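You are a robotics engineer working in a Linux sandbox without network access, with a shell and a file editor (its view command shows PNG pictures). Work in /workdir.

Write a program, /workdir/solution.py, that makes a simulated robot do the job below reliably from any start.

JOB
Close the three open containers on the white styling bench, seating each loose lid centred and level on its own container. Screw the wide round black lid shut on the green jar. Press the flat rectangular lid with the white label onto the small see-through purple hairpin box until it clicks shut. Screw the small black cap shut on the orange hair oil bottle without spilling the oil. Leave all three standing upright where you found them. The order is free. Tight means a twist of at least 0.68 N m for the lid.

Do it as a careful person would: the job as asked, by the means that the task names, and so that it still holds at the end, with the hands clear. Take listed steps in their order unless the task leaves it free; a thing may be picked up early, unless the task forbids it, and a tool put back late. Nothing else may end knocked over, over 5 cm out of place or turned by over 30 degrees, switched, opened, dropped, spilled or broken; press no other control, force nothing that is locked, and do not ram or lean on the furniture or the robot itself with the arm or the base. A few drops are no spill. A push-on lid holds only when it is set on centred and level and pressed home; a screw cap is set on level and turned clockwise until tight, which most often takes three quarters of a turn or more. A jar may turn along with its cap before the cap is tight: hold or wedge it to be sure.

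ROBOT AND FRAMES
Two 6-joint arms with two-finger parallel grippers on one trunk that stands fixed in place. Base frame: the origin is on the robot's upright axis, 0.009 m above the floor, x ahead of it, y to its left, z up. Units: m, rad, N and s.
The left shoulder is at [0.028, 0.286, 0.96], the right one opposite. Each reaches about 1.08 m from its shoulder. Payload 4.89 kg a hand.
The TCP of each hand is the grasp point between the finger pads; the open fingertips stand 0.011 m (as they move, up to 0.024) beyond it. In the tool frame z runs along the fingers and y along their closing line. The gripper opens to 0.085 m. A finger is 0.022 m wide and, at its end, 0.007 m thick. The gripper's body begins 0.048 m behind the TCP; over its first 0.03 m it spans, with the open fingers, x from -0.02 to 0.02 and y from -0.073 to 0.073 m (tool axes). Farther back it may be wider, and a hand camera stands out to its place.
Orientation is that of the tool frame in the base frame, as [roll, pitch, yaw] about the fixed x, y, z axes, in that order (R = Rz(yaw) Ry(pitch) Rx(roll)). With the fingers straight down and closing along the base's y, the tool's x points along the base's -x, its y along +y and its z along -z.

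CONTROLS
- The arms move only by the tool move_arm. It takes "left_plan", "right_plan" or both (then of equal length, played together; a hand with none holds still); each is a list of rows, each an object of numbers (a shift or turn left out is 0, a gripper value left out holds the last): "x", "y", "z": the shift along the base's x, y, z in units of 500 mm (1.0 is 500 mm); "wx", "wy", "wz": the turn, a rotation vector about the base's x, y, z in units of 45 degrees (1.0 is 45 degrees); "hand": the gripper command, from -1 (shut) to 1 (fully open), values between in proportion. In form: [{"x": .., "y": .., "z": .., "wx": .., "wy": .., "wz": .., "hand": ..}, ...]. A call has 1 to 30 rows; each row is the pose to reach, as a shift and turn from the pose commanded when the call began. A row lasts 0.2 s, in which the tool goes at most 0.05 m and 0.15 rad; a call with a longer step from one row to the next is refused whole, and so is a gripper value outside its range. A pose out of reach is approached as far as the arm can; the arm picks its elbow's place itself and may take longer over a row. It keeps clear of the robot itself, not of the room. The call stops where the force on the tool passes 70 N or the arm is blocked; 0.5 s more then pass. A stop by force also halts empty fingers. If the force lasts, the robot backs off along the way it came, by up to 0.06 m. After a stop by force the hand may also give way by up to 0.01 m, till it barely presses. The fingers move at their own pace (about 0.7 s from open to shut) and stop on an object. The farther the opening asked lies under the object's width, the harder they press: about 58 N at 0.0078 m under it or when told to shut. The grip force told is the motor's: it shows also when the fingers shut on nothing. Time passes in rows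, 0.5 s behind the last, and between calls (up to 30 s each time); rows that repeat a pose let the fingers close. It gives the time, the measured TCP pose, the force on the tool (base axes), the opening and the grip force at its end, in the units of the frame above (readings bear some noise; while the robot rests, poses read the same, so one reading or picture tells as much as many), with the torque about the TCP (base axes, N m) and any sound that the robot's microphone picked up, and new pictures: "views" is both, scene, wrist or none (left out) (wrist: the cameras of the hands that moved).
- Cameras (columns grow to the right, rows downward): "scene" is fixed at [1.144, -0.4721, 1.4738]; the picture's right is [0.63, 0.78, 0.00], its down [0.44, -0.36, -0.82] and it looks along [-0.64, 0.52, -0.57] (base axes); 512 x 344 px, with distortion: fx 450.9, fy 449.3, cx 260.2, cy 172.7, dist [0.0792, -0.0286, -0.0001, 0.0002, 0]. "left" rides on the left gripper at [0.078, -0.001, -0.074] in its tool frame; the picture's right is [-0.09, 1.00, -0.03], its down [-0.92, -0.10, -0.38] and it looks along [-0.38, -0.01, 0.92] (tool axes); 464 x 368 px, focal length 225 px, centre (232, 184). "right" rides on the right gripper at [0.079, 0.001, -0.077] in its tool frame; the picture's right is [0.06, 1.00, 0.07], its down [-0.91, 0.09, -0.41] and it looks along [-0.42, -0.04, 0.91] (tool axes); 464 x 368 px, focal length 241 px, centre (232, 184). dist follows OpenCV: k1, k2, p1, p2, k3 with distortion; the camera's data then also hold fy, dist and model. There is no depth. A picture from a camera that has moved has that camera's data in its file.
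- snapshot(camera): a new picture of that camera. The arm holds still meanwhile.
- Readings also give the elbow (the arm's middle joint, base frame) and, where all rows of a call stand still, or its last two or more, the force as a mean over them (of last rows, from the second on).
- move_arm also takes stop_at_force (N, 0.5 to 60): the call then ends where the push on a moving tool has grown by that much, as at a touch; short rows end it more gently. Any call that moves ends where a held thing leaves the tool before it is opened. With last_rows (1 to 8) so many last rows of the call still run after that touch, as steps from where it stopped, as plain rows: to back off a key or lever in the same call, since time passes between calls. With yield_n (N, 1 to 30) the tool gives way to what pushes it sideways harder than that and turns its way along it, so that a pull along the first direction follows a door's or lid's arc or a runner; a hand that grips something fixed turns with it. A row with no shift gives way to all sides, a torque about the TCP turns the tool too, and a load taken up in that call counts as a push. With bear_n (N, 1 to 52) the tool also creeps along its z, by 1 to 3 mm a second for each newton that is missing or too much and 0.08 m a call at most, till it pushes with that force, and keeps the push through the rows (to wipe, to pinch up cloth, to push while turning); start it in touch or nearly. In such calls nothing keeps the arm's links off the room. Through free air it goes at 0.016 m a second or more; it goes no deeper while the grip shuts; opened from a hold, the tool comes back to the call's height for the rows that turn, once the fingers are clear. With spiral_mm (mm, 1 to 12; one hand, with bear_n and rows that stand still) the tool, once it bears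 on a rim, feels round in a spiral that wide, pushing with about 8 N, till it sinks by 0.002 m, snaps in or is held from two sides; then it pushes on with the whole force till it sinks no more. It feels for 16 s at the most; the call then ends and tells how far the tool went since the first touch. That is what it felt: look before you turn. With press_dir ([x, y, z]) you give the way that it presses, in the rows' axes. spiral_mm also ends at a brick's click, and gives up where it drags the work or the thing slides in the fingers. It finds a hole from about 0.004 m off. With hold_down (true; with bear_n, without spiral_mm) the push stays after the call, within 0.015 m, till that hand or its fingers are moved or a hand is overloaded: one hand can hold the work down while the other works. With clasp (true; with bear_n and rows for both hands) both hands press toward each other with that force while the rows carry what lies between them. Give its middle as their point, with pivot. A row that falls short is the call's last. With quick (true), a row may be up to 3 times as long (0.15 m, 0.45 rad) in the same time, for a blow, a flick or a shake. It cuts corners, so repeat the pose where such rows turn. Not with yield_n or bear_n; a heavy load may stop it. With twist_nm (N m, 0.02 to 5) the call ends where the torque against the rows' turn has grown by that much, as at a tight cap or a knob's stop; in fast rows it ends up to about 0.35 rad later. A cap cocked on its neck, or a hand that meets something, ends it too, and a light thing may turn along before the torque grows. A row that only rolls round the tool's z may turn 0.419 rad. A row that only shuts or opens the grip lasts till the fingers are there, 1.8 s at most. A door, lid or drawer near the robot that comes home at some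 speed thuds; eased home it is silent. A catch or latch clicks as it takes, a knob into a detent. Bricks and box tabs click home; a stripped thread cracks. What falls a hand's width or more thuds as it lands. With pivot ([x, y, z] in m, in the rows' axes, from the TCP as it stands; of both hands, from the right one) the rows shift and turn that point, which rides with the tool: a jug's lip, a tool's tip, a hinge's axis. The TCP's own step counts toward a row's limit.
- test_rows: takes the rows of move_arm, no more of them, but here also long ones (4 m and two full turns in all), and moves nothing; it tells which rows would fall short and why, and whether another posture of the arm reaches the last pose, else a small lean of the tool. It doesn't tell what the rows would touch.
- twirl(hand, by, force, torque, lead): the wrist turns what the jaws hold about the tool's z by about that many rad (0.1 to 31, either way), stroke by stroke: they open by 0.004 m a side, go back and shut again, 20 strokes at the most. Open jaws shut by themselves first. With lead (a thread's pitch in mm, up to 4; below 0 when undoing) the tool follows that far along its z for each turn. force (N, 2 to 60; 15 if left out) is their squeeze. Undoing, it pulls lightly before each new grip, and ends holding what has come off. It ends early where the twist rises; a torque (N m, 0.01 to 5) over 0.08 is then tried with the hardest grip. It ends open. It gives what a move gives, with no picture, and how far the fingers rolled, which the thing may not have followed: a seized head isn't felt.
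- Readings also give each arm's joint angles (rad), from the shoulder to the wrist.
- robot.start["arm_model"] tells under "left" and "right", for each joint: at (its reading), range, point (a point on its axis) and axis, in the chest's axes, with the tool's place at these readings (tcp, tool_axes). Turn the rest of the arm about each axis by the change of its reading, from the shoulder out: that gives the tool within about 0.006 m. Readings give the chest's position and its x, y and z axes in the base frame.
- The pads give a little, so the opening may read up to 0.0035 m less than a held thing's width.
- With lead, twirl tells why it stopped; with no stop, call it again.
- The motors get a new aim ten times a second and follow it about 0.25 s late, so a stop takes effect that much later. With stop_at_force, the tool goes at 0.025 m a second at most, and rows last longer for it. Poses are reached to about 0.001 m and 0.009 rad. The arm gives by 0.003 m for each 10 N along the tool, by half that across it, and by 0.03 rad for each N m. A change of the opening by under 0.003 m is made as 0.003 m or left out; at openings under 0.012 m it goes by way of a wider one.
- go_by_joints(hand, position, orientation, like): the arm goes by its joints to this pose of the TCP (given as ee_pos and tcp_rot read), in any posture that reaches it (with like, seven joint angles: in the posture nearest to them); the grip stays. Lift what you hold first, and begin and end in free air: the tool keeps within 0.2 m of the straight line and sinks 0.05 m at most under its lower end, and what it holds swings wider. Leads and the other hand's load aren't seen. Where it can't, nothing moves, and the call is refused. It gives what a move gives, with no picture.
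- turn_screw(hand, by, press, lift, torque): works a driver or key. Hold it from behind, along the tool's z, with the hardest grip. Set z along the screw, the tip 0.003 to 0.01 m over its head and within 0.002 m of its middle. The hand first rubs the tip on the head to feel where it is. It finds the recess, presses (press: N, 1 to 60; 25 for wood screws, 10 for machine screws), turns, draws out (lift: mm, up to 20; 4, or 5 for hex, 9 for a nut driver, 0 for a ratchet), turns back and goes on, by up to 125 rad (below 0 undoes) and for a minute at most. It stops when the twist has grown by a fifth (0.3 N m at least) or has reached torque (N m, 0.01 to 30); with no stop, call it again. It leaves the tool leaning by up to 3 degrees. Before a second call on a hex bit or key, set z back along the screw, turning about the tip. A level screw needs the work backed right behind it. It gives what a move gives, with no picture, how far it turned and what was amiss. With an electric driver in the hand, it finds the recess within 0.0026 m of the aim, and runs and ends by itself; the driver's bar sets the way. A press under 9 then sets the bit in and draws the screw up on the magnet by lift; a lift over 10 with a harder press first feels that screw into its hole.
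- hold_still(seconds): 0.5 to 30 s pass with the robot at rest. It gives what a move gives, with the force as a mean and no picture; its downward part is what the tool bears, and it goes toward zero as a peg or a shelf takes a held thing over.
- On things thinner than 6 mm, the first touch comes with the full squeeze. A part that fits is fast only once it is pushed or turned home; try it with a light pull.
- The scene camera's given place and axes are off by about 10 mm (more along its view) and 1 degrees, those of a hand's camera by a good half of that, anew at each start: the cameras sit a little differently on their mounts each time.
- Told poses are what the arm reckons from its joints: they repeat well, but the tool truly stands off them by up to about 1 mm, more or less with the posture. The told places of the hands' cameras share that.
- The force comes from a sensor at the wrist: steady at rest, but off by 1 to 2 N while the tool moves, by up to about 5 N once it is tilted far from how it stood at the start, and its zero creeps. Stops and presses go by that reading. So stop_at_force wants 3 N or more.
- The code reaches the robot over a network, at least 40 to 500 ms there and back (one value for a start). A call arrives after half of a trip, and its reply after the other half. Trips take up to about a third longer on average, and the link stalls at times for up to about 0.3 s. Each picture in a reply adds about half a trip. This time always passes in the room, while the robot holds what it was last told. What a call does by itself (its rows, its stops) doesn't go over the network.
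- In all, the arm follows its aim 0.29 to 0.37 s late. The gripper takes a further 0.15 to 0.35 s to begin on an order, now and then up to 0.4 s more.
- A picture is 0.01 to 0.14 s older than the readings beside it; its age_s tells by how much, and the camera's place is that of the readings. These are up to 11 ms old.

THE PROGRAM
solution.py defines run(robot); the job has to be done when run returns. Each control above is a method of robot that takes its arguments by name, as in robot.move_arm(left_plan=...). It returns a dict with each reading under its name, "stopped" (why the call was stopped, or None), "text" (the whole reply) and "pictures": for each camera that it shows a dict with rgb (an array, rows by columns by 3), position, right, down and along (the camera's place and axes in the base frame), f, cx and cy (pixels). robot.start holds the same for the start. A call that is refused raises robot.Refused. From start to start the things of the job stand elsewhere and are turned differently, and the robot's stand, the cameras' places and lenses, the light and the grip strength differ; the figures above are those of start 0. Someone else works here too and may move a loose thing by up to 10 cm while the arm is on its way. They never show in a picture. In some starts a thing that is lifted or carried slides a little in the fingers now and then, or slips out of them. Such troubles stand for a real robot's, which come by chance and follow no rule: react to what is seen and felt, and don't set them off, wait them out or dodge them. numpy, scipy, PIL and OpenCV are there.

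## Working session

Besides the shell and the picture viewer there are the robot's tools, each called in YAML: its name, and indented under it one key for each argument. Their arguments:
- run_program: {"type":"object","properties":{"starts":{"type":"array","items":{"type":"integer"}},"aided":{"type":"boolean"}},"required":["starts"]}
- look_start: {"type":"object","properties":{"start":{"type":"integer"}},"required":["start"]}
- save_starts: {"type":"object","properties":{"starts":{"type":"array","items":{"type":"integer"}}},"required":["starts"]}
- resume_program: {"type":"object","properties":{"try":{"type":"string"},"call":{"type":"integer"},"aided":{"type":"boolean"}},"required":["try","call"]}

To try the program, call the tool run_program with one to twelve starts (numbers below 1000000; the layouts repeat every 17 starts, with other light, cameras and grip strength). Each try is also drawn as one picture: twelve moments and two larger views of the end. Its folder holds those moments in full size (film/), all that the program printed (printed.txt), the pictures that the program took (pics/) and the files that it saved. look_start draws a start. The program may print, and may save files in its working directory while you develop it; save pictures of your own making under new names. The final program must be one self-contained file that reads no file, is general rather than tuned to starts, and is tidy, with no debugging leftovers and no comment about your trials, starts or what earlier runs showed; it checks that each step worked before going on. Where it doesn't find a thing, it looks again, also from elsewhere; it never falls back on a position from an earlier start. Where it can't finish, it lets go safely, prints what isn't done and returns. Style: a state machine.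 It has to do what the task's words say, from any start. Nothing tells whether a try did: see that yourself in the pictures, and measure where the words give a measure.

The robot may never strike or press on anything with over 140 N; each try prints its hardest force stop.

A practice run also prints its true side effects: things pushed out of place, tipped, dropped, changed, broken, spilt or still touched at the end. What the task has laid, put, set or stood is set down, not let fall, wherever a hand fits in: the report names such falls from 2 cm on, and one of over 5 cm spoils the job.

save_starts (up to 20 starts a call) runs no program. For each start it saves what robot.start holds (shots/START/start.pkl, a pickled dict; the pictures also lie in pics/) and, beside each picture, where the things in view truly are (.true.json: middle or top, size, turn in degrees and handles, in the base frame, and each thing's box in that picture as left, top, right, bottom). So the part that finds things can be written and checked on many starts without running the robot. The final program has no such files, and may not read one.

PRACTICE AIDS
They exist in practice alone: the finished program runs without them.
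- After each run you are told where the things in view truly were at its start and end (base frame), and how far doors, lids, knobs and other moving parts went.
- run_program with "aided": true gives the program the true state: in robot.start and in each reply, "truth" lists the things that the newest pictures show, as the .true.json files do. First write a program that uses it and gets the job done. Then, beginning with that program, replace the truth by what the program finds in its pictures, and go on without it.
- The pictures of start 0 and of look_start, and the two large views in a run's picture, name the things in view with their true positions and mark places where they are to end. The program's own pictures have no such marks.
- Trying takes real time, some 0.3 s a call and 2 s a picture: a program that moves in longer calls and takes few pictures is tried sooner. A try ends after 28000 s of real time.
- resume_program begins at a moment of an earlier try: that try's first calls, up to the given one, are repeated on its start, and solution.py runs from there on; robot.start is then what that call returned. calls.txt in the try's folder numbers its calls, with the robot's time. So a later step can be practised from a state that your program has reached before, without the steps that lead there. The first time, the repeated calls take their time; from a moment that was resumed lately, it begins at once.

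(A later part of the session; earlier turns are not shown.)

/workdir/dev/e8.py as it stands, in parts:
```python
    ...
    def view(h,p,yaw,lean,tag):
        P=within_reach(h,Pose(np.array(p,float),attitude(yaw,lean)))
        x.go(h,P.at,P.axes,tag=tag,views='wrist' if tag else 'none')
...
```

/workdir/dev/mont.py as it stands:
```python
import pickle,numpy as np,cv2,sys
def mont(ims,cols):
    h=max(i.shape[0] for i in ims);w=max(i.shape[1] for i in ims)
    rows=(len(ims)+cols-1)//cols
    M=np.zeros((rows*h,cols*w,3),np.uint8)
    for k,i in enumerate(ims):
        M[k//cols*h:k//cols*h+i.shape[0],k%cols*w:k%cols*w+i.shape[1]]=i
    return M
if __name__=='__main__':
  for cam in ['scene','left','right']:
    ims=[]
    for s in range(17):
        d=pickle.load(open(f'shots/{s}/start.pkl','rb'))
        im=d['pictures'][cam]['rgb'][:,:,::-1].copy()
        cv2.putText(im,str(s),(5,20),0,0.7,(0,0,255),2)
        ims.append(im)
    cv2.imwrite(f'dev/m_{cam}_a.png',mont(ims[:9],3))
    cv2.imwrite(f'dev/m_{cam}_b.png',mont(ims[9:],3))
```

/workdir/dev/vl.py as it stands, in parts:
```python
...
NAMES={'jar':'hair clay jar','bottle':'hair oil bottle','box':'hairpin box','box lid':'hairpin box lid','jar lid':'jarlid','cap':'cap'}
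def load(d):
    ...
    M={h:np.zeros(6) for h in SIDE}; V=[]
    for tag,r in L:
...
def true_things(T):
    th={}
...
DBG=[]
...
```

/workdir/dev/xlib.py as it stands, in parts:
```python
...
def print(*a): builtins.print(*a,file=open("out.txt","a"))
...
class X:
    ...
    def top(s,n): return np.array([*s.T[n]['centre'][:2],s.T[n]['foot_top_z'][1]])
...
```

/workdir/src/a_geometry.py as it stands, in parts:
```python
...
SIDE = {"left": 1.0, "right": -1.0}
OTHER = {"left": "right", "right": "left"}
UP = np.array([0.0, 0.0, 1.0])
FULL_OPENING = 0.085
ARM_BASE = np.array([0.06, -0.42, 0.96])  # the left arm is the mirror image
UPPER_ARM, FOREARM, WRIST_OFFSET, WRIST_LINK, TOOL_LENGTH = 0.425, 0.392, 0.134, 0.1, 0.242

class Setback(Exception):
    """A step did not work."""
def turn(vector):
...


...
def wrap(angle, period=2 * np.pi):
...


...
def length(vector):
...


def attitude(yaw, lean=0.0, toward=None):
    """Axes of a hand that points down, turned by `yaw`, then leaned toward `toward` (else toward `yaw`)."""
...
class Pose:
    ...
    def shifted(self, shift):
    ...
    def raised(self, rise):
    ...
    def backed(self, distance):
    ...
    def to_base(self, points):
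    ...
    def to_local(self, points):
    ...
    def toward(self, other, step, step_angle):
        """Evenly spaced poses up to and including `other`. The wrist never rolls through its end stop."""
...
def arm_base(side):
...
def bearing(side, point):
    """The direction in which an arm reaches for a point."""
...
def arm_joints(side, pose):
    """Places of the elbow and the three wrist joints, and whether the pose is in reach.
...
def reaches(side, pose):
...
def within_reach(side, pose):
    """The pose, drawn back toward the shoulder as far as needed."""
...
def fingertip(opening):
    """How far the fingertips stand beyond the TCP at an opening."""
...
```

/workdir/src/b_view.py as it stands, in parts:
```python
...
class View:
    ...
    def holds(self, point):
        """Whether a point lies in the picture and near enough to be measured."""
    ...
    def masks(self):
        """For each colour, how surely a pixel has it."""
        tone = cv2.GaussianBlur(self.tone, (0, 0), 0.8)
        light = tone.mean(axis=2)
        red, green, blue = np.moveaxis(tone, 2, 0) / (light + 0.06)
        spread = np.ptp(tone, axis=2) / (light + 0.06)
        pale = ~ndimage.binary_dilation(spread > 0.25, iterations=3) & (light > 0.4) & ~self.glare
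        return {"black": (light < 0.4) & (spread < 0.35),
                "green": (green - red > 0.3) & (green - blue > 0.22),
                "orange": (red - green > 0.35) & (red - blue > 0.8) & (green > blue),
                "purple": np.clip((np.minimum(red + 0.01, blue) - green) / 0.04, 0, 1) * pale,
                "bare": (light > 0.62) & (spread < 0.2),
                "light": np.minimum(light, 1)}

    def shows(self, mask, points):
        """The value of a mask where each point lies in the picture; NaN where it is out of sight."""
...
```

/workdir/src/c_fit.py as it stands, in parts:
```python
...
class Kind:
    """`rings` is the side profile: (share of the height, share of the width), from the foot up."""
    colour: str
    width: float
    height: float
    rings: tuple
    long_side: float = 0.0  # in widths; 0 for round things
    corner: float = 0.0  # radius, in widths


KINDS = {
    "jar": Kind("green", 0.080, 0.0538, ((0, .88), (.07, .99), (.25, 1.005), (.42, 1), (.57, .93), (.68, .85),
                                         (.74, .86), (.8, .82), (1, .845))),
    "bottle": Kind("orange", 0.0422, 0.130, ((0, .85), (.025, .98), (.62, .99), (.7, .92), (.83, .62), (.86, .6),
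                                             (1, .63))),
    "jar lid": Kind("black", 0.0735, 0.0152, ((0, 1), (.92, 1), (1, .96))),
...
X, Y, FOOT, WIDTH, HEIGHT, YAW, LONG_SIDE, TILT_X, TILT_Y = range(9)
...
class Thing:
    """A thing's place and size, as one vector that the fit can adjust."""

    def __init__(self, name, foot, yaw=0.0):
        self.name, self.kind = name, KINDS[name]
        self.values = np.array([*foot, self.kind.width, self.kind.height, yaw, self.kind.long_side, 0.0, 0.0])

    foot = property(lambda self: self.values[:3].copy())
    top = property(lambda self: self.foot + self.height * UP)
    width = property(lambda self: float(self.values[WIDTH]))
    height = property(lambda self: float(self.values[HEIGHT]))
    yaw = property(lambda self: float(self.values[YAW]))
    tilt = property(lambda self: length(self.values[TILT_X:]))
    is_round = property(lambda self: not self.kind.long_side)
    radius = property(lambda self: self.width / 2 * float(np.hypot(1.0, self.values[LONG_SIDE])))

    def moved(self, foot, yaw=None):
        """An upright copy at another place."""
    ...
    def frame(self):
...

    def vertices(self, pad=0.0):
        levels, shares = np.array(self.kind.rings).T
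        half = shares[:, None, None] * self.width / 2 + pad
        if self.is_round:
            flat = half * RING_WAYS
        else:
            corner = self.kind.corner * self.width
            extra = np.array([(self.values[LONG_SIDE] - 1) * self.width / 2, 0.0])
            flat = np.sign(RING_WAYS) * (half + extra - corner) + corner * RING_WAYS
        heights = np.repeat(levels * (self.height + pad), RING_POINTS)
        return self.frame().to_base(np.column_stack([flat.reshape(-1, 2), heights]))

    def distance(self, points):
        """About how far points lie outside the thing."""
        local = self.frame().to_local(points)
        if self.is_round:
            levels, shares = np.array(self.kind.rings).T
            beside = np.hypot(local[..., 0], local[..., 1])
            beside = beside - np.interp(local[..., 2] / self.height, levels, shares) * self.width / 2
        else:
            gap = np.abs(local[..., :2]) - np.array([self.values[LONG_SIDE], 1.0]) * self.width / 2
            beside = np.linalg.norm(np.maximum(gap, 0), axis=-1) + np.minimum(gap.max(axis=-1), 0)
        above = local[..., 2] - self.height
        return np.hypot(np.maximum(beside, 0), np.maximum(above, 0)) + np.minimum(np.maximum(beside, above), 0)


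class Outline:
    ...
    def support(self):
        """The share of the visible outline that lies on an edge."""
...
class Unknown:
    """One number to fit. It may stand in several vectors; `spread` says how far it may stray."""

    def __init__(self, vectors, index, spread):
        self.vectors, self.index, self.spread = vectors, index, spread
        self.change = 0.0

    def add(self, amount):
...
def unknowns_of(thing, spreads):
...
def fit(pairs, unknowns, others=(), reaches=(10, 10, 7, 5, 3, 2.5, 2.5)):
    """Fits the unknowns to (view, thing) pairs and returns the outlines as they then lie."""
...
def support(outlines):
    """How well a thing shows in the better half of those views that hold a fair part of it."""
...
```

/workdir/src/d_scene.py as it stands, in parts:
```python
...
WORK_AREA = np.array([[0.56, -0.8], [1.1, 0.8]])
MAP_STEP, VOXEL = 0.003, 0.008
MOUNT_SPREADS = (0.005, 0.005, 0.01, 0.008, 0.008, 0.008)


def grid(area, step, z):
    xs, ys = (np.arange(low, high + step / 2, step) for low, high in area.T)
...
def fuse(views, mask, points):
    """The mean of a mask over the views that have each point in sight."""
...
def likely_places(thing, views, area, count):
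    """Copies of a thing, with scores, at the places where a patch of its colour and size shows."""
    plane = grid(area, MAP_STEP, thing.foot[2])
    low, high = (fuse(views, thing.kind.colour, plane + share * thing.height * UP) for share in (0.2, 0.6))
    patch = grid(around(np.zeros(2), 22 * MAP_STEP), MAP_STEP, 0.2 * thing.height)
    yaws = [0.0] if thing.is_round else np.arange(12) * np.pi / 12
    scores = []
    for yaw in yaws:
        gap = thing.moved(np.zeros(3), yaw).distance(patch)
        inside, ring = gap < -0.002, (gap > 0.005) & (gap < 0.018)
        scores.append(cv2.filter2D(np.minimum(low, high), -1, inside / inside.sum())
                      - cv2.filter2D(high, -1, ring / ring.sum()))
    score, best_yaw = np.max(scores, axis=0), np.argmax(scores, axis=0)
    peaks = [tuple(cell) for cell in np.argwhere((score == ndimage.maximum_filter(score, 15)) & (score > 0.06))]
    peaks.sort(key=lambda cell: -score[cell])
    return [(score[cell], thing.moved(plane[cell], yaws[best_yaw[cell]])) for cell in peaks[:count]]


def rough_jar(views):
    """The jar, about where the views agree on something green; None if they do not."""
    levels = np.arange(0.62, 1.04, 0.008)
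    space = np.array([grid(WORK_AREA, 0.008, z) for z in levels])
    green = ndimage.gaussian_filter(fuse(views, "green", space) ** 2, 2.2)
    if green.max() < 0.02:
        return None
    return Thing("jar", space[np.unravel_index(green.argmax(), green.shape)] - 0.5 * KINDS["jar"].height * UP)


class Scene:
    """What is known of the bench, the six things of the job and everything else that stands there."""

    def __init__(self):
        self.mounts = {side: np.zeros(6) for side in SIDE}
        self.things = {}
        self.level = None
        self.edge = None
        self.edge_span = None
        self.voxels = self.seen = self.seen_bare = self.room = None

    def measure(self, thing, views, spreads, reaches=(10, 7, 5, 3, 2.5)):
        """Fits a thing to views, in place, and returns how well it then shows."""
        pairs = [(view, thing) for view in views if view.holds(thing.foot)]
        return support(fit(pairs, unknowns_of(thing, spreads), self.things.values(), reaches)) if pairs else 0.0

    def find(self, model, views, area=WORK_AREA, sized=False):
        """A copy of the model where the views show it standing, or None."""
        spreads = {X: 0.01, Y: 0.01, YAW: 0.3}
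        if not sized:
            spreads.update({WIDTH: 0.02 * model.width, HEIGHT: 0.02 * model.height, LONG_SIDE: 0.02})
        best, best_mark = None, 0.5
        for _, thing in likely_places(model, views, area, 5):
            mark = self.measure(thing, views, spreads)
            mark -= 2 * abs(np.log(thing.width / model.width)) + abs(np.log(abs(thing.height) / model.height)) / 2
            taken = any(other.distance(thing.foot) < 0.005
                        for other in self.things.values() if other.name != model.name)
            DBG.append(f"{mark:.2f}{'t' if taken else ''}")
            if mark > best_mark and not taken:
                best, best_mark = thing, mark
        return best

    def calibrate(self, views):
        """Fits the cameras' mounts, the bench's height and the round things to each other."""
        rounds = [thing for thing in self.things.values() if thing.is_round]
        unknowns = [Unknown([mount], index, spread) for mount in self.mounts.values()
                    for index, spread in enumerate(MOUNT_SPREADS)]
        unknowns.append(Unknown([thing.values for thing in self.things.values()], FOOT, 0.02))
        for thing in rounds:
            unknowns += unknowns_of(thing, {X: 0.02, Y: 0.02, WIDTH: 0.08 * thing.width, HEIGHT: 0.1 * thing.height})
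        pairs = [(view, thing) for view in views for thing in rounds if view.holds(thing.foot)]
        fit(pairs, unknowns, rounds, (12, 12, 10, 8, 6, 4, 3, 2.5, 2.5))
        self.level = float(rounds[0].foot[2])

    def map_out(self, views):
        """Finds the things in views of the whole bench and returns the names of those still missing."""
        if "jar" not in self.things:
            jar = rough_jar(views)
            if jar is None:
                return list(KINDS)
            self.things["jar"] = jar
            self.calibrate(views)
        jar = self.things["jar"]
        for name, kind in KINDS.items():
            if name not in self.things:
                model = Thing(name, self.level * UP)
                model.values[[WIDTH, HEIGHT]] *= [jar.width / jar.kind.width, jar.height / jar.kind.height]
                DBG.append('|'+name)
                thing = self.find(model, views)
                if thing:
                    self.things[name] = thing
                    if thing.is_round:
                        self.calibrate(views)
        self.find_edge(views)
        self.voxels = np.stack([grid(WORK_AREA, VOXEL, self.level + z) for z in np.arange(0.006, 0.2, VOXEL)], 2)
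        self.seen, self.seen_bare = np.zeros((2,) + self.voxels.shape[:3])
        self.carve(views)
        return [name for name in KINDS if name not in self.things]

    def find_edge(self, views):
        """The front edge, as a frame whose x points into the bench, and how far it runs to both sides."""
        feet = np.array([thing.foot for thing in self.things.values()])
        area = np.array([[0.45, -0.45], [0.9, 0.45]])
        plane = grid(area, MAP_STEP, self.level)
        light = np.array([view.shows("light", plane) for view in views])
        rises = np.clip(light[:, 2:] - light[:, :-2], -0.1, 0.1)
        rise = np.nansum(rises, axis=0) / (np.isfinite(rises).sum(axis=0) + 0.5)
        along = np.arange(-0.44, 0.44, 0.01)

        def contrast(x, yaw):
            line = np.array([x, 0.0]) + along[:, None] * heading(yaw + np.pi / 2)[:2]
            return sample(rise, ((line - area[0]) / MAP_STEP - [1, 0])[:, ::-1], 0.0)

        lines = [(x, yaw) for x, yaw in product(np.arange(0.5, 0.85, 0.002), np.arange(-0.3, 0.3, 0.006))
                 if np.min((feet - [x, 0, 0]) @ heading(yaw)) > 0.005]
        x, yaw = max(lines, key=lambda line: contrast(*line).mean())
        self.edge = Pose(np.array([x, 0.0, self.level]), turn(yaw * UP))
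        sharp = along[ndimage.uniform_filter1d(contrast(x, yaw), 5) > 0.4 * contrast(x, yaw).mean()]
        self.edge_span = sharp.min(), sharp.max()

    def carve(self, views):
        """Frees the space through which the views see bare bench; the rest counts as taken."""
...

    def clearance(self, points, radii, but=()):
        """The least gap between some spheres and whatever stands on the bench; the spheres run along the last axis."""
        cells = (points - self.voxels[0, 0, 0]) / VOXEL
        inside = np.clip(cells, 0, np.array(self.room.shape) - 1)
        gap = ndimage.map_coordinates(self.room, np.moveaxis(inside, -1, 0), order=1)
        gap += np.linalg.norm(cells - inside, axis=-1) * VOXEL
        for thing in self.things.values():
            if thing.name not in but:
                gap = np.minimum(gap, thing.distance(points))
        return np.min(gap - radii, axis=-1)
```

View /workdir/dev/a.png

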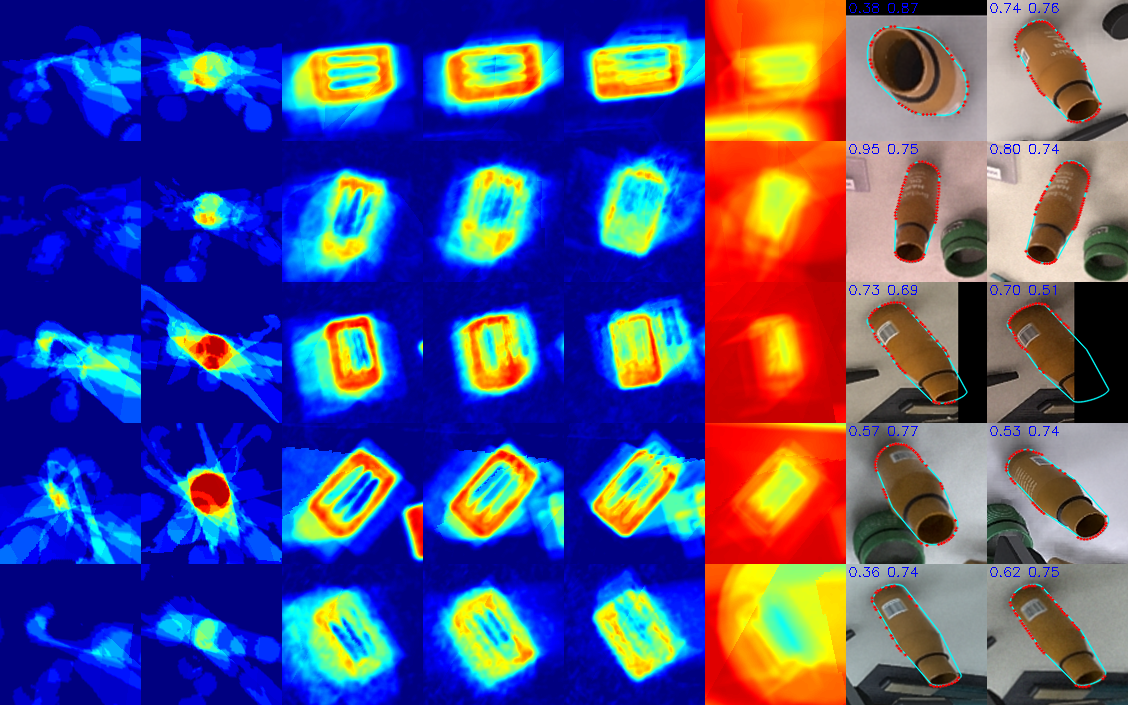

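```bash
cd /workdir && python3 - <<'E'
s=open('src/b_view.py').read()
s=s.replace('(green - red > 0.3) & (green - blue > 0.22)','(green - red > 0.18) & (green - blue > 0.13)').replace('(red - green > 0.35) & (red - blue > 0.8) & (green > blue)','(red - green > 0.13) & (green - blue > 0.16)')
open('src/b_view.py','w').write(s)
s=open('src/c_fit.py').read()
s=s.replace('''    """`rings` is the side profile: (share of the height, share of the width), from the foot up."""
    colour: str
    width: float
    height: float
    rings: tuple
''','''    """The usual look of a thing."""
    colour: str
    plain_at: float  # share of the height at which the colour shows best
    width: float
    height: float
    rings: tuple  # side profile from the foot up: (share of the height, share of the width)
''')
for n,c,h in (('jar','green',.6),('bottle','orange',.6),('jar lid','black',.6),('cap','black',.6),('box lid','purple',.6),('box','purple',.95)):
    s=s.replace(f'"{n}": Kind("{c}", ',f'"{n}": Kind("{c}", {h}, ')
s=s.replace('''(.68, .85),
                                         (.74''','''(.68, .85),
                                              (.74''').replace('''(.86, .6),
                                             (1,''','''
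                                                  (.86, .6), (1,''').replace('(.83, .62), \n','(.83, .62),\n')
open('src/c_fit.py','w').write(s)
s=open('src/d_scene.py').read()
s=s.replace('''    low, high = (fuse(views, thing.kind.colour, plane + share * thing.height * UP) for share in (0.2, 0.6))
''','''    colour = fuse(views, thing.kind.colour, plane + thing.kind.plain_at * thing.height * UP)
''').replace('''        scores.append(cv2.filter2D(np.minimum(low, high), -1, inside / inside.sum())
                      - cv2.filter2D(high, -1, ring / ring.sum()))
''','''        scores.append(cv2.filter2D(colour, -1, inside / inside.sum() - ring / ring.sum()))
''').replace("MAP_STEP, 0.2 * thing.height)","MAP_STEP, 0.0)")
open('src/d_scene.py','w').write(s)
E
cat > dev/v8.py <<'E'
from vl import *
for d in sorted(glob.glob('runs/01[123]_start*')):
    s=int(d.split('start')[1])%17
    V,T,M=load(d); th=true_things(T); tz=th['jar'].foot[2]; t0=time.time()
    S=[v for v in V if v.tag in('high','survey')]
    a=rough_jar([v for v in V if v.tag in('high',)]) if '013' in d else None; b=rough_jar(S)
    sc=Scene(); sc.mounts=M; DBG.clear(); miss=sc.map_out(S)
    D=[sorted([x for x in p.split() if x[-1].isdigit()])[::-1][:2] for p in ' '.join(DBG).split('|')[1:]]
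    print(f'{s} rough {a and round((a.foot[2]-tz)*1e3)} {(b.foot[2]-tz)*1e3:.0f} lvl {(sc.level-tz)*1e3:.1f}',miss,*['/'.join(x[2:] for x in p) for p in D],'maxerr',round(max(length((t.foot-th[n].foot)[:2])*1e3 for n,t in sc.things.items()),1))
    if not miss: pickle.dump((sc.things,sc.level,sc.edge,sc.edge_span,sc.voxels[:1,:1,:1],sc.room.astype(np.float32),T),open(f'/tmp/scene{s}.pkl','wb'))
E
python3 -W ignore dev/v8.py
```

```text
0 rough None -17 lvl 0.7 [] 74/21 96/33 93/29 92/55 88/28 maxerr 0.9
1 rough None -13 lvl 0.1 [] 78/42 93/34 91/35 90/49 75/40 maxerr 0.9
11 rough None -10 lvl 0.0 [] 83/23 93/30 95/36 95/47 85/34 maxerr 0.6
14 rough None -10 lvl 0.4 [] 81/16 94/27 95/40 92/46 90/30 maxerr 1.3
3 rough None -13 lvl -0.3 [] 89/12 95/36 96/34 94/46 89/38 maxerr 0.8
5 rough None -12 lvl 0.4 [] 83/08 91/34 92/50 89/45 84/00 maxerr 2.0
7 rough None -13 lvl 0.9 [] 84/19 95/30 95/31 93/54 90/30 maxerr 0.7
9 rough None -27 lvl 0.6 [] 83/26 93/26 93/41 93/29 85/42 maxerr 1.3
2 rough None -12 lvl 1.8 [] 87/23 94/37 94/36 92/46 80/46 maxerr 0.5
4 rough None -10 lvl 0.5 [] 80/09 95/37 93/28 91/47 82/23 maxerr 0.9
6 rough None -23 lvl -1.2 [] 82/30 95/35 93/28 91/55 93/35 maxerr 1.6
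8 rough None -22 lvl 1.2 [] 80/20 92/30 90/32 91/38 83/29 maxerr 1.5
10 rough None -26 lvl -0.5 [] 82/24 93/30 93/24 91/51 77/13 maxerr 0.9
12 rough None -15 lvl 0.1 [] 81/22 96/38 94/43 92/55 88/40 maxerr 1.2
13 rough None -11 lvl 2.3 [] 82/15 91/42 96/36 91/49 82/27 maxerr 0.6
15 rough None -20 lvl 0.4 [] 85/19 95/46 93/38 92/54 86/55 maxerr 0.6
16 rough None -11 lvl -0.2 [] 87/12 97/43 94/29 95/29 55/26 maxerr 1.0
1 rough -29 -21 lvl 1.1 [] 83/12 95/27 95/32 92/51 85 maxerr 1.3
2 rough -36 -20 lvl -3.2 [] 86/14 91/28 94/30 89/35 69/14 maxerr 0.4
3 rough -21 -13 lvl -0.3 [] 80/15 95/42 95/43 88/39 79/19 maxerr 1.3
4 rough -10 -10 lvl 1.7 [] 84/21 93/37 91/37 87/49 78/38 maxerr 0.8
5 rough -36 -28 lvl 1.3 [] 82/13 92/32 95/41 93/43 81/36 maxerr 0.8
9 rough -27 -27 lvl -0.1 [] 80/17 95/28 93/27 91/54 86/25 maxerr 0.8
11 rough -50 -26 lvl 0.7 [] 76/24 88/44 87/43 89/53 75/34 maxerr 1.2
13 rough -19 -19 lvl -0.9 [] 84/14 94/45 95/38 93/42 88/42 maxerr 1.0
16 rough -19 -19 lvl 1.1 [] 76/19 93/32 91/32 90/31 82/27 maxerr 1.4
```

```bash
cd /workdir && python3 - <<'E'
s=open('src/d_scene.py').read()
s=s.replace('- 0.5 * KINDS["jar"].height * UP','- 0.008 * UP').replace('best, best_mark = None, 0.5','best, best_mark = None, 0.58')
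s=s.replace('def calibrate(self, views):','def calibrate(self, views, level_spread=0.02):').replace('FOOT, 0.02))','FOOT, level_spread))')
open('src/d_scene.py','w').write(s)
E
cat > dev/v10.py <<'E'
from vl import *
E={}
for d in sorted(glob.glob('runs/01[12]_start*')):
    V,T,M=load(d); th=true_things(T); tz=th['jar'].foot[2]
    S=[v for v in V if v.tag in('high','survey')]
    sc=Scene(); sc.mounts=M; sc.map_out(S)
    for t in sc.things.values(): t.values[FOOT]=tz
    sc.calibrate(S,1e-5)
    for n,t in sc.things.items():
        for v in V:
            if v.tag==NAMES[n] or (v.tag=='survey' and length((v.tool.at-t.foot)[:2])<0.1):
                c=t.moved(t.foot); q=sc.measure(c,[v],{X:.01,Y:.01,YAW:.2})
                E.setdefault((n,v.tag=='survey'),[]).append([length((c.foot-th[n].foot)[:2])*1e3,abs(np.degrees(wrap(c.yaw-th[n].yaw,np.pi))),q])
for k,e in sorted(E.items()): e=np.array(e); print(k,len(e),'err',np.percentile(e[:,0],[50,90,100]).round(1),'yaw',np.percentile(e[:,1],[50,100]).round(1),'sup',np.percentile(e[:,2],[0,10,50]).round(2))
E
python3 -W ignore dev/v10.py
```

```text
('bottle', True) 14 err [0.8 1.1 1.2] yaw [0. 0.] sup [0.69 0.79 0.87]
('box', False) 32 err [0.7 1.  2.2] yaw [0.3 0.6] sup [0.77 0.89 0.94]
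('box', True) 12 err [0.8 1.1 2.4] yaw [0.3 0.4] sup [0.92 0.92 0.94]
('box lid', False) 34 err [0.6 1.  1.7] yaw [0.3 0.7] sup [0.61 0.8  0.89]
('box lid', True) 24 err [0.7 1.2 1.7] yaw [0.3 0.7] sup [0.87 0.9  0.96]
('cap', False) 34 err [0.7 1.1 3.6] yaw [0. 0.] sup [0.83 0.88 0.94]
('cap', True) 24 err [0.6 1.3 2.6] yaw [0. 0.] sup [0.84 0.88 0.97]
('jar', True) 5 err [1.2 1.4 1.5] yaw [0. 0.] sup [0.7  0.77 0.87]
('jar lid', False) 54 err [0.7 1.3 3. ] yaw [0. 0.] sup [0.82 0.87 0.93]
('jar lid', True) 42 err [0.8 1.3 1.9] yaw [0. 0.] sup [0.81 0.91 0.95]
```

```bash
cd /workdir && python3 - <<'E'
s=open('src/d_scene.py').read()
a=s.index('class Scene:'); b=s.index('    def find_edge')
s=s[:a]+'''class Scene:
    """What is known of the bench, the six things of the job and everything else that stands there."""

    def __init__(self):
        self.mounts = {side: np.zeros(6) for side in SIDE}
        self.things = {}
        self.level = self.edge = self.edge_span = None
        self.voxels = self.seen = self.seen_bare = self.room = None

    def measure(self, thing, views, spreads, reaches=(10, 7, 5, 3, 2.5), extra=()):
        """Fits a thing to views, in place, and returns how well it then shows."""
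        pairs = [(view, thing) for view in views if view.holds(thing.foot)]
        unknowns = [*unknowns_of(thing, spreads), *extra]
        return support(fit(pairs, unknowns, self.things.values(), reaches)) if pairs else 0.0

    def refine(self, thing, views):
        """Fits a thing's place and the camera's mount to a few views taken with one hand."""
        mount = [Unknown([views[0].mount], index, 0.03 * spread) for index, spread in enumerate(MOUNT_SPREADS)]
        self.measure(thing, views, PLACE_SPREADS, (5, 3, 2.5), mount)

    def find(self, model, views, area, spreads=PLACE_SPREADS):
        """A copy of the model where the views show it standing, or None."""
        best, best_mark = None, SURE
        for thing in likely_places(model, views, area, 5):
            mark = self.measure(thing, views, spreads)
            mark -= 2 * abs(thing.width / model.width - 1) + abs(thing.height / model.height - 1) / 2
            taken = any(other.distance(thing.foot) < 0.005 and abs(other.foot[2] - thing.foot[2]) < 0.01
                        for other in self.things.values() if other.name != model.name)
            if mark > best_mark and not taken:
                best, best_mark = thing, mark
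        return best

    def calibrate(self, views, level=None):
        """Fits the cameras' mounts, the things and, unless it is given, the bench's height to each other."""
        things = list(self.things.values())
        unknowns = [Unknown([mount], index, spread, mount[index]) for mount in self.mounts.values()
                    for index, spread in enumerate(MOUNT_SPREADS)]
        if level is None:
            unknowns.append(Unknown([thing.values for thing in things], FOOT, 0.02))
        for thing in things:
            thing.values[FOOT] = level or thing.foot[2]
            sizes = {WIDTH: 0.05 * thing.width, HEIGHT: 0.05 * thing.height, LONG_SIDE: 0.02}
            unknowns += unknowns_of(thing, {**PLACE_SPREADS, **sizes})
        pairs = [(view, thing) for view in views for thing in things if view.holds(thing.foot)]
        fit(pairs, unknowns, things, (12, 12, 10, 8, 6, 4, 3, 2.5, 2.5) if level is None else (4, 3, 2.5, 2.5))
        self.level = float(things[0].foot[2])

    def map_out(self, views):
        """Finds the things in views of the whole bench and returns the names of those still missing."""
        jar = rough_jar(views)
        if jar is None:
            return list(KINDS)
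        self.things = {"jar": jar}
        self.calibrate(views)
        for name in list(KINDS)[1:]:
            model = Thing(name, self.level * UP)
            model.values[[WIDTH, HEIGHT]] *= [jar.width / jar.kind.width, jar.height / jar.kind.height]
            sizes = {WIDTH: 0.02 * model.width, HEIGHT: 0.02 * model.height, LONG_SIDE: 0.02}
            thing = self.find(model, views, WORK_AREA, {**PLACE_SPREADS, **sizes})
            if thing:
                self.things[name] = thing
                if thing.is_round:
                    self.calibrate(views)
        self.find_edge(views)
        self.voxels = np.stack([grid(WORK_AREA, VOXEL, self.level + z) for z in np.arange(0.006, 0.2, VOXEL)], 2)
        self.seen, self.seen_bare = np.zeros((2,) + self.voxels.shape[:3])
        self.carve(views)
        return [name for name in KINDS if name not in self.things]

'''+s[b:]
s=s.replace('''"""Copies of a thing, with scores, at''','''"""Copies of a thing at''').replace("[(score[cell], thing.moved(plane[cell], yaws[best_yaw[cell]])) for","[thing.moved(plane[cell], yaws[best_yaw[cell]]) for")
s=s.replace('''0.008, 0.008, 0.008)
''','''0.008, 0.008, 0.008)
PLACE_SPREADS = {X: 0.01, Y: 0.01, YAW: 0.3}
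SURE = 0.58  # the share of its outline by which a thing counts as seen
''')
s=s.replace('''    def clearance(self, points, radii, but=()):
        """The least gap between some spheres and whatever stands on the bench; the spheres run along the last axis."""
''','''    def clearance(self, spheres, but=()):
        """The least gap between a set of spheres (x, y, z, radius) and what stands on the bench."""
        points, radii = spheres[..., :3], spheres[..., 3]
''')
open('src/d_scene.py','w').write(s)
s=open('src/c_fit.py').read()
s=s.replace('''    def __init__(self, vectors, index, spread):
        self.vectors, self.index, self.spread = vectors, index, spread
        self.change = 0.0
''','''    def __init__(self, vectors, index, spread, change=0.0):
        self.vectors, self.index, self.spread, self.change = vectors, index, spread, change
''')
s=s.replace('''    def vertices(self, pad=0.0):''','''    def vertices(self):''').replace(" * self.width / 2 + pad"," * self.width / 2").replace("(self.height + pad)","self.height")
s=s.replace('''    def distance(self, points):''','''    def spheres(self):
        """Points all over the thing, as spheres without a radius."""
        points = self.vertices()[1::3]
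        return np.column_stack([points, np.zeros(len(points))])

    def distance(self, points):''')
open('src/c_fit.py','w').write(s)
E
cat > src/e_plan.py <<'E'
# --------------------------------------------------------------------------
# Planning grasps and ways
# --------------------------------------------------------------------------

LID_OF = {"box": "box lid", "jar": "jar lid", "bottle": "cap"}
HANDLES = {"jar": (0.83, 0.24), "bottle": (0.61, 0.13), "box": (1.0, 0.4),
           "jar lid": (1.0, 0.8), "cap": (1.0, 0.8), "box lid": (1.0, 0.8)}  # shares of the width and of the height
FINGER_HALF_WIDTH = 0.011
SAFE_HEIGHT = 0.215  # of the TCP over the bench
HOVER = 0.045  # of the TCP over its place at a grasp
LID_HOVER = 0.025  # of a held lid over its container
STATION_INSET = 0.057  # keeps the holding hand's camera in front of the bench
LIFTS, LIFT_COSTS = np.array([0.005, 0.03, 0.055]), np.array([1.0, 6.0, 15.0])


def hand_spheres(opening):
    """Spheres (x, y, z, radius), in the tool frame, that cover a hand."""
    tip, half = fingertip(opening), opening / 2
    finger = np.array([[-0.007, half + 0.004, tip - 0.004, 0.005], [0.007, half + 0.004, tip - 0.004, 0.005],
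                       [0, half + 0.005, tip - 0.016, 0.009], [0, half + 0.007, tip - 0.033, 0.013],
                       [0, half + 0.012, tip - 0.056, 0.02], [0, 0.046, -0.075, 0.022]])
    body = [[0, 0, -0.078, 0.03], [0, 0, -0.125, 0.042], [0, 0, -0.18, 0.045],
            [0.084, 0, -0.09, 0.023], [0.055, 0, -0.115, 0.022], [-0.04, 0, -0.096, 0.025]]
    return np.vstack([finger, finger * [1, -1, 1, 1], body])


def arm_spheres(side, pose, opening, load=()):
    """Spheres that cover a hand, its load, its wrist and its forearm. `pose.at` may be an array of points."""
    local = np.vstack([hand_spheres(opening), *load])
    joints = arm_joints(side, pose)[0]
    forearm = [joints[..., :1, :] * share + joints[..., 1:2, :] * (1 - share) for share in (0.25, 0.5)]
    points = np.concatenate([pose.at[..., None, :] + local[:, :3] @ pose.axes.T, joints[..., 1:, :], *forearm], -2)
    radii = np.concatenate([local[:, 3], np.full(5, 0.062)])
    return np.concatenate([points, np.broadcast_to(radii[:, None], points.shape[:-1] + (1,))], axis=-1)


def as_load(things, grasp):
    """The spheres of held things, in the tool frame."""
    return [np.column_stack([grasp.to_local(spheres[:, :3]), spheres[:, 3]])
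            for spheres in (thing.spheres() for thing in things)]


def gap_between(first, second):
    distances = np.linalg.norm(first[:, None, :3] - second[None, :, :3], axis=-1)
    return float(np.min(distances - first[:, None, 3] - second[None, :, 3]))


def tightness(gap, ample):
    """A cost that grows from 0 at an ample gap to 1 at none."""
    return np.clip(1 - gap / ample, 0, None) ** 2


def handle_width(thing):
    return HANDLES[thing.name][0] * thing.width


def opening_for(thing):
    return min(FULL_OPENING, handle_width(thing) + 0.018)


def grasp_pose(thing, yaw, lean=0.0):
    """The pose in which the fingers hold a thing by its upper end."""
    axes = attitude(yaw, lean)
    depth = HANDLES[thing.name][1] * thing.height - FINGER_HALF_WIDTH * (abs(np.sin(lean)) + np.cos(lean))
    return Pose(thing.top - depth * UP, axes).backed(fingertip(handle_width(thing)) - FINGER_HALF_WIDTH)


@dataclass
class Grasp:
    side: str
    yaw: float
    lean: float
    cost: float

    def on(self, thing):
        """The pose of this grasp, squared up to the thing as it is now known."""
        correction = 0.0 if thing.is_round else wrap(thing.yaw - self.yaw, np.pi)
        return grasp_pose(thing, self.yaw + correction, self.lean)


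@dataclass
class Station:
    """A place by the bench's edge where one hand can hold a container while the other turns its lid."""
    foot: np.ndarray
    cost: float
    turner: str = None


class Planner:
    def __init__(self, scene):
        self.scene = scene

    def route(self, side, start, goal, opening, load=(), but=(), low=False):
        """Poses that lead to a goal: over the top of everything, or if `low` as low as there is room."""
        def gap(pose):
            return self.scene.clearance(arm_spheres(side, pose, opening, load), but)

        least = min(0.003, gap(start) - 0.004, gap(goal) - 0.004)
        for height in np.arange(0.035 if low else SAFE_HEIGHT, 0.34, 0.02):
            up, over = (within_reach(side, pose.raised(max(0.0, self.scene.level + height - pose.at[2])))
                        for pose in (start, goal))
            across = [within_reach(side, pose) for pose in up.toward(over, 0.03, 0.14)]
            if not all(reaches(side, pose) and gap(pose) > 0.012 for pose in across):
                continue
            rise, fall = self.climb(side, start, up), self.climb(side, goal, over)[::-1]
            if all(gap(pose) > least for pose in rise + fall):
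                return rise[1:] + across + fall[1:]
        raise Setback(f"the {side} hand has no free way")

    @staticmethod
    def climb(side, low, high):
        """Poses from `low` straight up to the height of `high`, drawn back where the reach ends."""
        rise = high.at[2] - low.at[2]
        return [low] + [within_reach(side, low.raised(step))
                        for step in np.linspace(0, rise, int(np.ceil(rise / 0.025 - 1e-6)) + 1)[1:]]

    def viewpoints(self, side, thing, avoid=()):
        """Two poses high over a thing that see it from different sides, and from others than `avoid` do."""
        options = []
        for yaw, lean in product(np.arange(-1.8, 1.9, 0.45), (0.0, 0.2, 0.4, 0.6, 0.8)):
            pose = Pose(thing.top, attitude(yaw, lean, bearing(side, thing.top)))
            pose = pose.backed(max(0.07, self.scene.level + SAFE_HEIGHT - thing.top[2]) / np.cos(lean))
            if reaches(side, pose) and self.scene.clearance(arm_spheres(side, pose, FULL_OPENING)) > 0.015:
                camera = pose.to_base(CAMERA_PLACE)
                sight = np.column_stack([np.linspace(thing.top, camera, 12)[2:], np.zeros(10)])
                blocked = tightness(self.scene.clearance(sight, [thing.name]), thing.radius)
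                stale = sum(length(camera - view.told.at) < 0.04 for view in avoid)
                options.append((pose, camera, 0.06 * lean + 0.05 * blocked + 0.1 * stale))
        if not options:
            raise Setback(f"the {side} hand cannot look at the {thing.name}")
        first, second = max(product(options, options), key=lambda pair: (
            length(pair[0][1] - pair[0][0].at - pair[1][1] + pair[1][0].at) - pair[0][2] - pair[1][2]))
        return first[0], second[0]

    def grasps(self, thing, sides=SIDE, leans=(0.0,), but=(), beside=None):
        """The ways to take a thing from above, best first. `beside` are further spheres to keep off."""
        if thing.is_round:
            yaws = self.scene.edge_yaw + np.arange(-4, 5) * np.pi / 6
        else:
            yaws = [yaw for yaw in wrap(thing.yaw + np.array([0, np.pi])) if abs(yaw) < 2.4]
        found = []
        for side, yaw, lean in product(sides, yaws, leans):
            poses = grasp_pose(thing, yaw, lean).shifted(np.array([[0.0], [0.02], [HOVER]]) * UP)
            if not reaches(side, poses).all():
                continue
            spheres = arm_spheres(side, poses, opening_for(thing))
            gap = self.scene.clearance(spheres, [thing.name, *but]).min()
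            camera_gap = poses.at[0, 2] + poses.axes[2] @ CAMERA_PLACE - 0.028 - self.scene.level
            gap = min(gap, camera_gap, 1.0 if beside is None else gap_between(spheres[0], beside))
            if gap > 0.002:
                cost = 0.3 * tightness(gap, 0.025) + 0.4 * abs(lean) + 0.02 * abs(yaw - bearing(side, thing.foot))
                found.append(Grasp(side, yaw, lean, cost + 0.1 * length(thing.foot - arm_base(side))))
        return sorted(found, key=lambda grasp: grasp.cost)

    def holding_pose(self, container):
        """The level hand that holds a container from the front."""
        height = 0.0235 if container.name == "jar" else 0.35 * container.height
        return Pose(container.foot + height * UP, attitude(self.scene.edge_yaw, np.pi / 2)).backed(0.004)

    def stations(self, container, lid):
        """The stations at which a container can be closed; with `lid` None, whether or not its lid can be had."""
        edge, (right_end, left_end) = self.scene.edge, self.scene.edge_span
        feet = [edge.to_base(np.array([STATION_INSET, along, 0.0]))
                for along in np.arange(right_end + 0.07, left_end - 0.07, 0.01)]
        if container.radius - 0.005 < edge.to_local(container.foot)[0] < STATION_INSET + 0.005:
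            feet.append(container.foot)
        found = []
        for foot, turner in product(feet, SIDE):
            cost = self.station_cost(container.moved(foot), lid, turner)
            if cost is not None:
                found.append(Station(foot, cost, turner))
        return found

    def station_cost(self, container, lid, turner):
        """How awkward it is to close a container where it is; None if that cannot be done."""
        scene, holder, but = self.scene, OTHER[turner], [container.name]
        model = scene.things[LID_OF[container.name]]
        if lid is None:
            but.append(model.name)
        hold = self.holding_pose(container)
        approach = hold.backed(np.array([[0.0], [0.05], [0.1], [0.1]])).shifted(np.outer([0, 0, 0, 0.2], UP))
        turning = [grasp_pose(model.moved(container.top - 0.75 * model.height * UP), yaw)
                   for yaw in np.arange(12) * np.pi / 6]
        if not (reaches(holder, approach).all() and reaches(turner, turning[0].raised(0.07))):
            return None
        holding = arm_spheres(holder, approach, FULL_OPENING)
        sweep = np.vstack([arm_spheres(turner, pose, opening_for(model)) for pose in turning])
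        gap = min(scene.clearance(container.spheres(), but), scene.clearance(holding, but).min(),
                  scene.clearance(sweep, but))
        if gap < 0.008 or gap_between(sweep, holding[0, -5:]) < 0.03:
            return None
        cost = 0.5 * tightness(gap, 0.03) + 1.5 * max(0.0, abs(container.foot[1] - 0.05 * SIDE[turner]) - 0.15)
        if lid is None:
            return cost
        grasps = self.grasps(lid, [turner], but=but, beside=np.vstack([holding[0], container.spheres()]))
        return cost + grasps[0].cost + 0.2 * length(lid.foot - container.foot) if grasps else None

    def carriage(self, things, stations):
        """The best grasp of the last of some stacked things, the best station, and the shifts that lead there."""
        names, start = [thing.name for thing in things], things[0].foot
        plans = []
        for grasp in self.grasps(things[-1], leans=(0.0, 0.2, 0.4, 0.6, 0.8), but=names)[:24]:
            if len(plans) > 3 or plans and min(plan[0] for plan in plans) < 0.8:
                break
            shifts, costs, before = self.carrying_costs(things, grasp, stations)
            ends = [np.linalg.norm(start + shifts - station.foot, axis=1).argmin() for station in stations]
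            cost, end, station = min(((costs[end] + station.cost, end, station)
                                      for end, station in zip(ends, stations)), key=lambda option: option[0])
            if np.isfinite(cost):
                way = [station.foot - start + LIFTS[0] * UP]
                while end >= 0:
                    way.append(shifts[end])
                    end = before[end]
                plans.append((cost + grasp.cost, grasp, station, way[::-1]))
        if not plans:
            raise Setback(f"there is no way to carry the {names[0]}")
        return min(plans, key=lambda plan: plan[0])[1:]

    def carrying_costs(self, things, grasp, stations):
        """A lattice of shifts of a held thing, the cost of getting to each, and the shift before it."""
        scene, start, pose = self.scene, things[0].foot, grasp.on(things[-1])
        ends = np.array([start] + [station.foot for station in stations])
        area = np.round([ends.min(axis=0)[:2] - [0.02, 0.15] - start[:2], ends.max(axis=0)[:2] + [0.08, 0.15] - start[:2]], 2)
        shifts = np.stack([grid(area, 0.01, lift) for lift in LIFTS], axis=2)
        on_bench = scene.edge.to_local(start + shifts)[..., 0] > min(0.05, scene.edge.to_local(ends)[:, 0].min()) - 0.008
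        usable = on_bench & reaches(grasp.side, pose.shifted(shifts))
        gap = np.full(usable.shape, -1.0)
        gap[usable] = scene.clearance(arm_spheres(grasp.side, pose.shifted(shifts[usable]), opening_for(things[-1]),
                                                  as_load(things[:1], pose)), [thing.name for thing in things])
        at_an_end = np.minimum(np.linalg.norm(shifts, axis=-1), np.linalg.norm(start + shifts - ends[-1], axis=-1)) < 0.02
        usable &= (gap > 0.004) | at_an_end
        price = (LIFT_COSTS + 12 * tightness(gap, 0.02)).ravel()

        numbers = np.pad(np.where(usable, np.arange(usable.size).reshape(usable.shape), -1), 1, constant_values=-1)
        shifts, links = shifts.reshape(-1, 3), []
        for step in ((1, 0, 0), (0, 1, 0), (1, 1, 0), (1, -1, 0), (0, 0, 1)):
            pairs = np.stack([numbers, np.roll(numbers, step, (0, 1, 2))]).reshape(2, -1)
            links.append(pairs[:, pairs.min(axis=0) >= 0])
        first, second = np.hstack(links)
        weights = np.linalg.norm(shifts[first] - shifts[second], axis=1) * (price[first] + price[second]) / 2
        costs, before = dijkstra(sparse.csr_matrix((weights, (first, second)), (len(shifts),) * 2), directed=False,
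                                 indices=np.linalg.norm(shifts, axis=1).argmin(), return_predecessors=True)
        return shifts, costs, before

    def lid_transfer(self, lid, box):
        """The best grasp of the box lid and the matching one that lays it on the box, or None."""
        leans = (0.0, 0.2, -0.2, 0.4, -0.4)
        pairs = [(take, lay) for take in self.grasps(lid, leans=leans, but=[box.name] * self.scene.is_on(lid))
                 for lay in self.grasps(lid.moved(box.top, box.yaw), [take.side], [take.lean], [box.name])]
        return min(pairs, key=lambda pair: pair[0].cost + pair[1].cost + 0.02 * abs(pair[0].yaw - pair[1].yaw),
                   default=None)


E
python3 - <<'E'
s=open('/workdir/src/a_geometry.py').read()
s=s.replace('FULL_OPENING = 0.085\n','FULL_OPENING = 0.085\nCAMERA_PLACE = np.array([0.082, 0.0, -0.082])  # in the tool frame\n')
open('/workdir/src/a_geometry.py','w').write(s)
s=open('/workdir/src/d_scene.py').read()
s=s.replace("self.level = self.edge = self.edge_span = None","self.level = self.edge = self.edge_yaw = self.edge_span = None").replace("        self.edge = Pose(np.array([x, 0.0, self.level]), turn(yaw * UP))","        self.edge, self.edge_yaw = Pose(np.array([x, 0.0, self.level]), turn(yaw * UP)), yaw")
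s=s.replace('''    def measure(self''','''    def is_on(self, lid):
        """Whether a lid lies on its container and not on the bench."""
        return bool(lid.foot[2] > self.level + 0.02)

    def measure(self''')
open('/workdir/src/d_scene.py','w').write(s)
E
cat >> dev/vl.py <<'E'
def scene_of(s):
    sc=Scene(); sc.things,sc.level,sc.edge,sc.edge_span,sc.voxels,sc.room,T=pickle.load(open(f'/tmp/scene{s}.pkl','rb')); sc.edge_yaw=np.arctan2(sc.edge.axes[1,0],sc.edge.axes[0,0]); return sc
E
cat > dev/p1.py <<'E'
from vl import *
ims=[]
for s in range(17):
    sc=scene_of(s); P=Planner(sc); th=sc.things
    H=(sc.room<0).sum(2); im=cv2.applyColorMap((H*10).astype(np.uint8),cv2.COLORMAP_JET); im[H==0]=255
    im=cv2.resize(im,None,fx=2.5,fy=2.5,interpolation=0); px=lambda p:(round((p[1]+.804)/.0032),round((p[0]-.556)/.0032))
    cv2.line(im,px(sc.edge.to_base(np.array([0,-1,0]))),px(sc.edge.to_base(np.array([0,1,0]))),(0,0,0))
    for t in th.values(): cv2.circle(im,px(t.foot),round(t.radius/.0032),(0,0,0))
    tr=P.lid_transfer(th['box lid'],th['box']); out=f'{s} box '+(f'{tr[0].side[0]} {tr[0].yaw:.1f}>{tr[1].yaw:.1f} l{tr[0].lean}' if tr else 'NONE')
    th['box lid']=th['box lid'].moved(th['box'].top,th['box'].yaw)
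    for n,col in (('jar',(0,160,0)),('bottle',(0,120,255))):
        t0=time.time(); S=P.stations(th[n],th[LID_OF[n]]); t1=time.time()
        try:
            g,st,way=P.carriage([th[n]],S)
            out+=f' | {n} {len(S)} st, T={st.turner[0]} y={st.foot[1]:.2f} c={st.cost:.2f} C={g.side[0]} yaw{g.yaw:.1f} l{g.lean} n={len(way)} hi={max(w[2] for w in way):.3f} ({t1-t0:.1f}+{time.time()-t1:.1f}s)'
            cv2.polylines(im,[np.array([px(th[n].foot+w) for w in way])],False,col); cv2.circle(im,px(st.foot),round(th[n].radius/.0032),col,2)
        except Exception as e: out+=f' | {n} {len(S)} {e}'
        l=th[LID_OF[n]]; th[l.name]=l.moved(th[n].top-.75*l.height*UP)
    print(out); ims.append(im)
cv2.imwrite('dev/a.png',mont(ims,3))
E
python3 -W ignore dev/p1.py
```

```text
0 box r -0.7>-1.4 l0.0 | jar 16 st, T=r y=-0.10 c=0.11 C=l yaw-0.5 l0.2 n=17 hi=0.005 (0.3+0.1s) | bottle 32 st, T=l y=0.12 c=0.15 C=l yaw-0.5 l0.0 n=11 hi=0.005 (0.4+0.1s)
1 box r 0.8>1.7 l0.0 | jar 17 st, T=r y=-0.14 c=0.11 C=r yaw0.5 l0.0 n=18 hi=0.005 (0.3+0.2s) | bottle 33 st, T=l y=0.15 c=0.13 C=l yaw-0.6 l0.0 n=5 hi=0.005 (0.4+0.1s)
2 box r 0.8>1.6 l0.0 | jar 29 st, T=r y=-0.03 c=0.11 C=l yaw-0.4 l0.0 n=19 hi=0.005 (0.3+0.1s) | bottle 33 st, T=l y=0.19 c=0.11 C=l yaw-0.4 l0.0 n=8 hi=0.005 (0.4+0.1s)
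3 box r 1.0>1.9 l0.0 | jar 9 st, T=r y=-0.24 c=0.18 C=r yaw0.4 l0.0 n=15 hi=0.005 (0.2+0.1s) | bottle 42 st, T=l y=-0.09 c=0.16 C=r yaw0.4 l0.2 n=17 hi=0.005 (0.4+0.2s)
4 box r 1.4>-0.3 l0.0 | jar 15 st, T=l y=0.20 c=0.11 C=l yaw-0.6 l0.4 n=26 hi=0.005 (0.3+0.2s) | bottle 24 st, T=l y=0.02 c=0.14 C=r yaw0.5 l0.0 n=10 hi=0.005 (0.3+0.1s)
5 box r -1.0>-0.7 l0.0 | jar 5 st, T=r y=-0.17 c=0.37 C=r yaw0.5 l0.0 n=13 hi=0.005 (0.2+0.1s) | bottle 44 st, T=l y=0.00 c=0.13 C=l yaw-0.5 l0.0 n=11 hi=0.005 (0.4+0.1s)
6 box NONE | jar 27 st, T=r y=-0.19 c=0.11 C=r yaw-0.1 l0.0 n=15 hi=0.005 (0.3+0.2s) | bottle 54 st, T=r y=-0.05 c=0.11 C=r yaw0.5 l0.2 n=18 hi=0.005 (0.5+0.2s)
7 box r -1.3>-0.9 l0.0 | jar 17 st, T=r y=-0.15 c=0.11 C=r yaw0.4 l0.0 n=14 hi=0.005 (0.3+0.1s) | bottle 70 st, T=l y=0.08 c=0.13 C=l yaw-0.6 l0.0 n=2 hi=0.005 (0.5+0.1s)
8 box r -0.9>0.5 l0.0 | jar 21 st, T=l y=-0.03 c=0.11 C=l yaw-0.4 l0.2 n=16 hi=0.005 (0.3+0.2s) | bottle 36 st, T=l y=0.20 c=0.11 C=l yaw-0.4 l0.0 n=11 hi=0.005 (0.4+0.1s)
9 box r 1.2>-0.7 l0.0 | jar 42 st, T=r y=-0.14 c=0.11 C=r yaw0.5 l0.0 n=20 hi=0.005 (0.4+0.2s) | bottle 53 st, T=r y=0.08 c=0.12 C=l yaw-0.0 l0.0 n=25 hi=0.005 (0.5+0.1s)
10 box r 0.6>1.1 l0.0 | jar 55 st, T=l y=-0.06 c=0.11 C=r yaw0.6 l0.0 n=16 hi=0.005 (0.4+0.2s) | bottle 39 st, T=l y=0.15 c=0.11 C=l yaw-0.5 l0.0 n=19 hi=0.005 (0.4+0.2s)
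11 box r 1.0>1.4 l0.0 | jar 4 st, T=r y=-0.21 c=0.12 C=r yaw0.5 l0.2 n=20 hi=0.005 (0.2+0.2s) | bottle 7 st, T=l y=0.22 c=0.49 C=l yaw-0.5 l0.2 n=23 hi=0.005 (0.3+0.6s)
12 box r -1.0>0.2 l0.0 | jar 21 st, T=r y=-0.11 c=0.12 C=r yaw0.5 l0.0 n=14 hi=0.005 (0.3+0.2s) | bottle 31 st, T=l y=0.20 c=0.12 C=l yaw-0.0 l0.0 n=8 hi=0.005 (0.4+0.1s)
13 box r 1.1>1.9 l0.0 | jar 28 st, T=l y=0.12 c=0.11 C=l yaw-0.5 l0.0 n=11 hi=0.005 (0.3+0.1s) | bottle 22 st, T=l y=0.17 c=0.11 C=l yaw0.1 l0.2 n=16 hi=0.005 (0.3+0.1s)
14 box r -1.3>-0.7 l0.0 | jar 14 st, T=r y=-0.16 c=0.11 C=r yaw1.0 l0.4 n=20 hi=0.005 (0.3+0.2s) | bottle 10 st, T=l y=0.08 c=0.35 C=l yaw-0.6 l0.2 n=11 hi=0.005 (0.3+0.1s)
15 box r 2.0>1.3 l0.0 | jar 14 st, T=r y=-0.00 c=0.12 C=r yaw0.5 l0.2 n=15 hi=0.005 (0.3+0.1s) | bottle 14 st, T=l y=0.18 c=0.16 C=l yaw-0.0 l0.0 n=8 hi=0.005 (0.3+0.1s)
16 box r -1.0>0.6 l0.0 | jar 9 st, T=r y=-0.25 c=0.19 C=r yaw0.4 l0.0 n=18 hi=0.005 (0.3+0.1s) | bottle 43 st, T=l y=0.19 c=0.11 C=l yaw-0.1 l0.0 n=10 hi=0.005 (0.4+0.1s)
```

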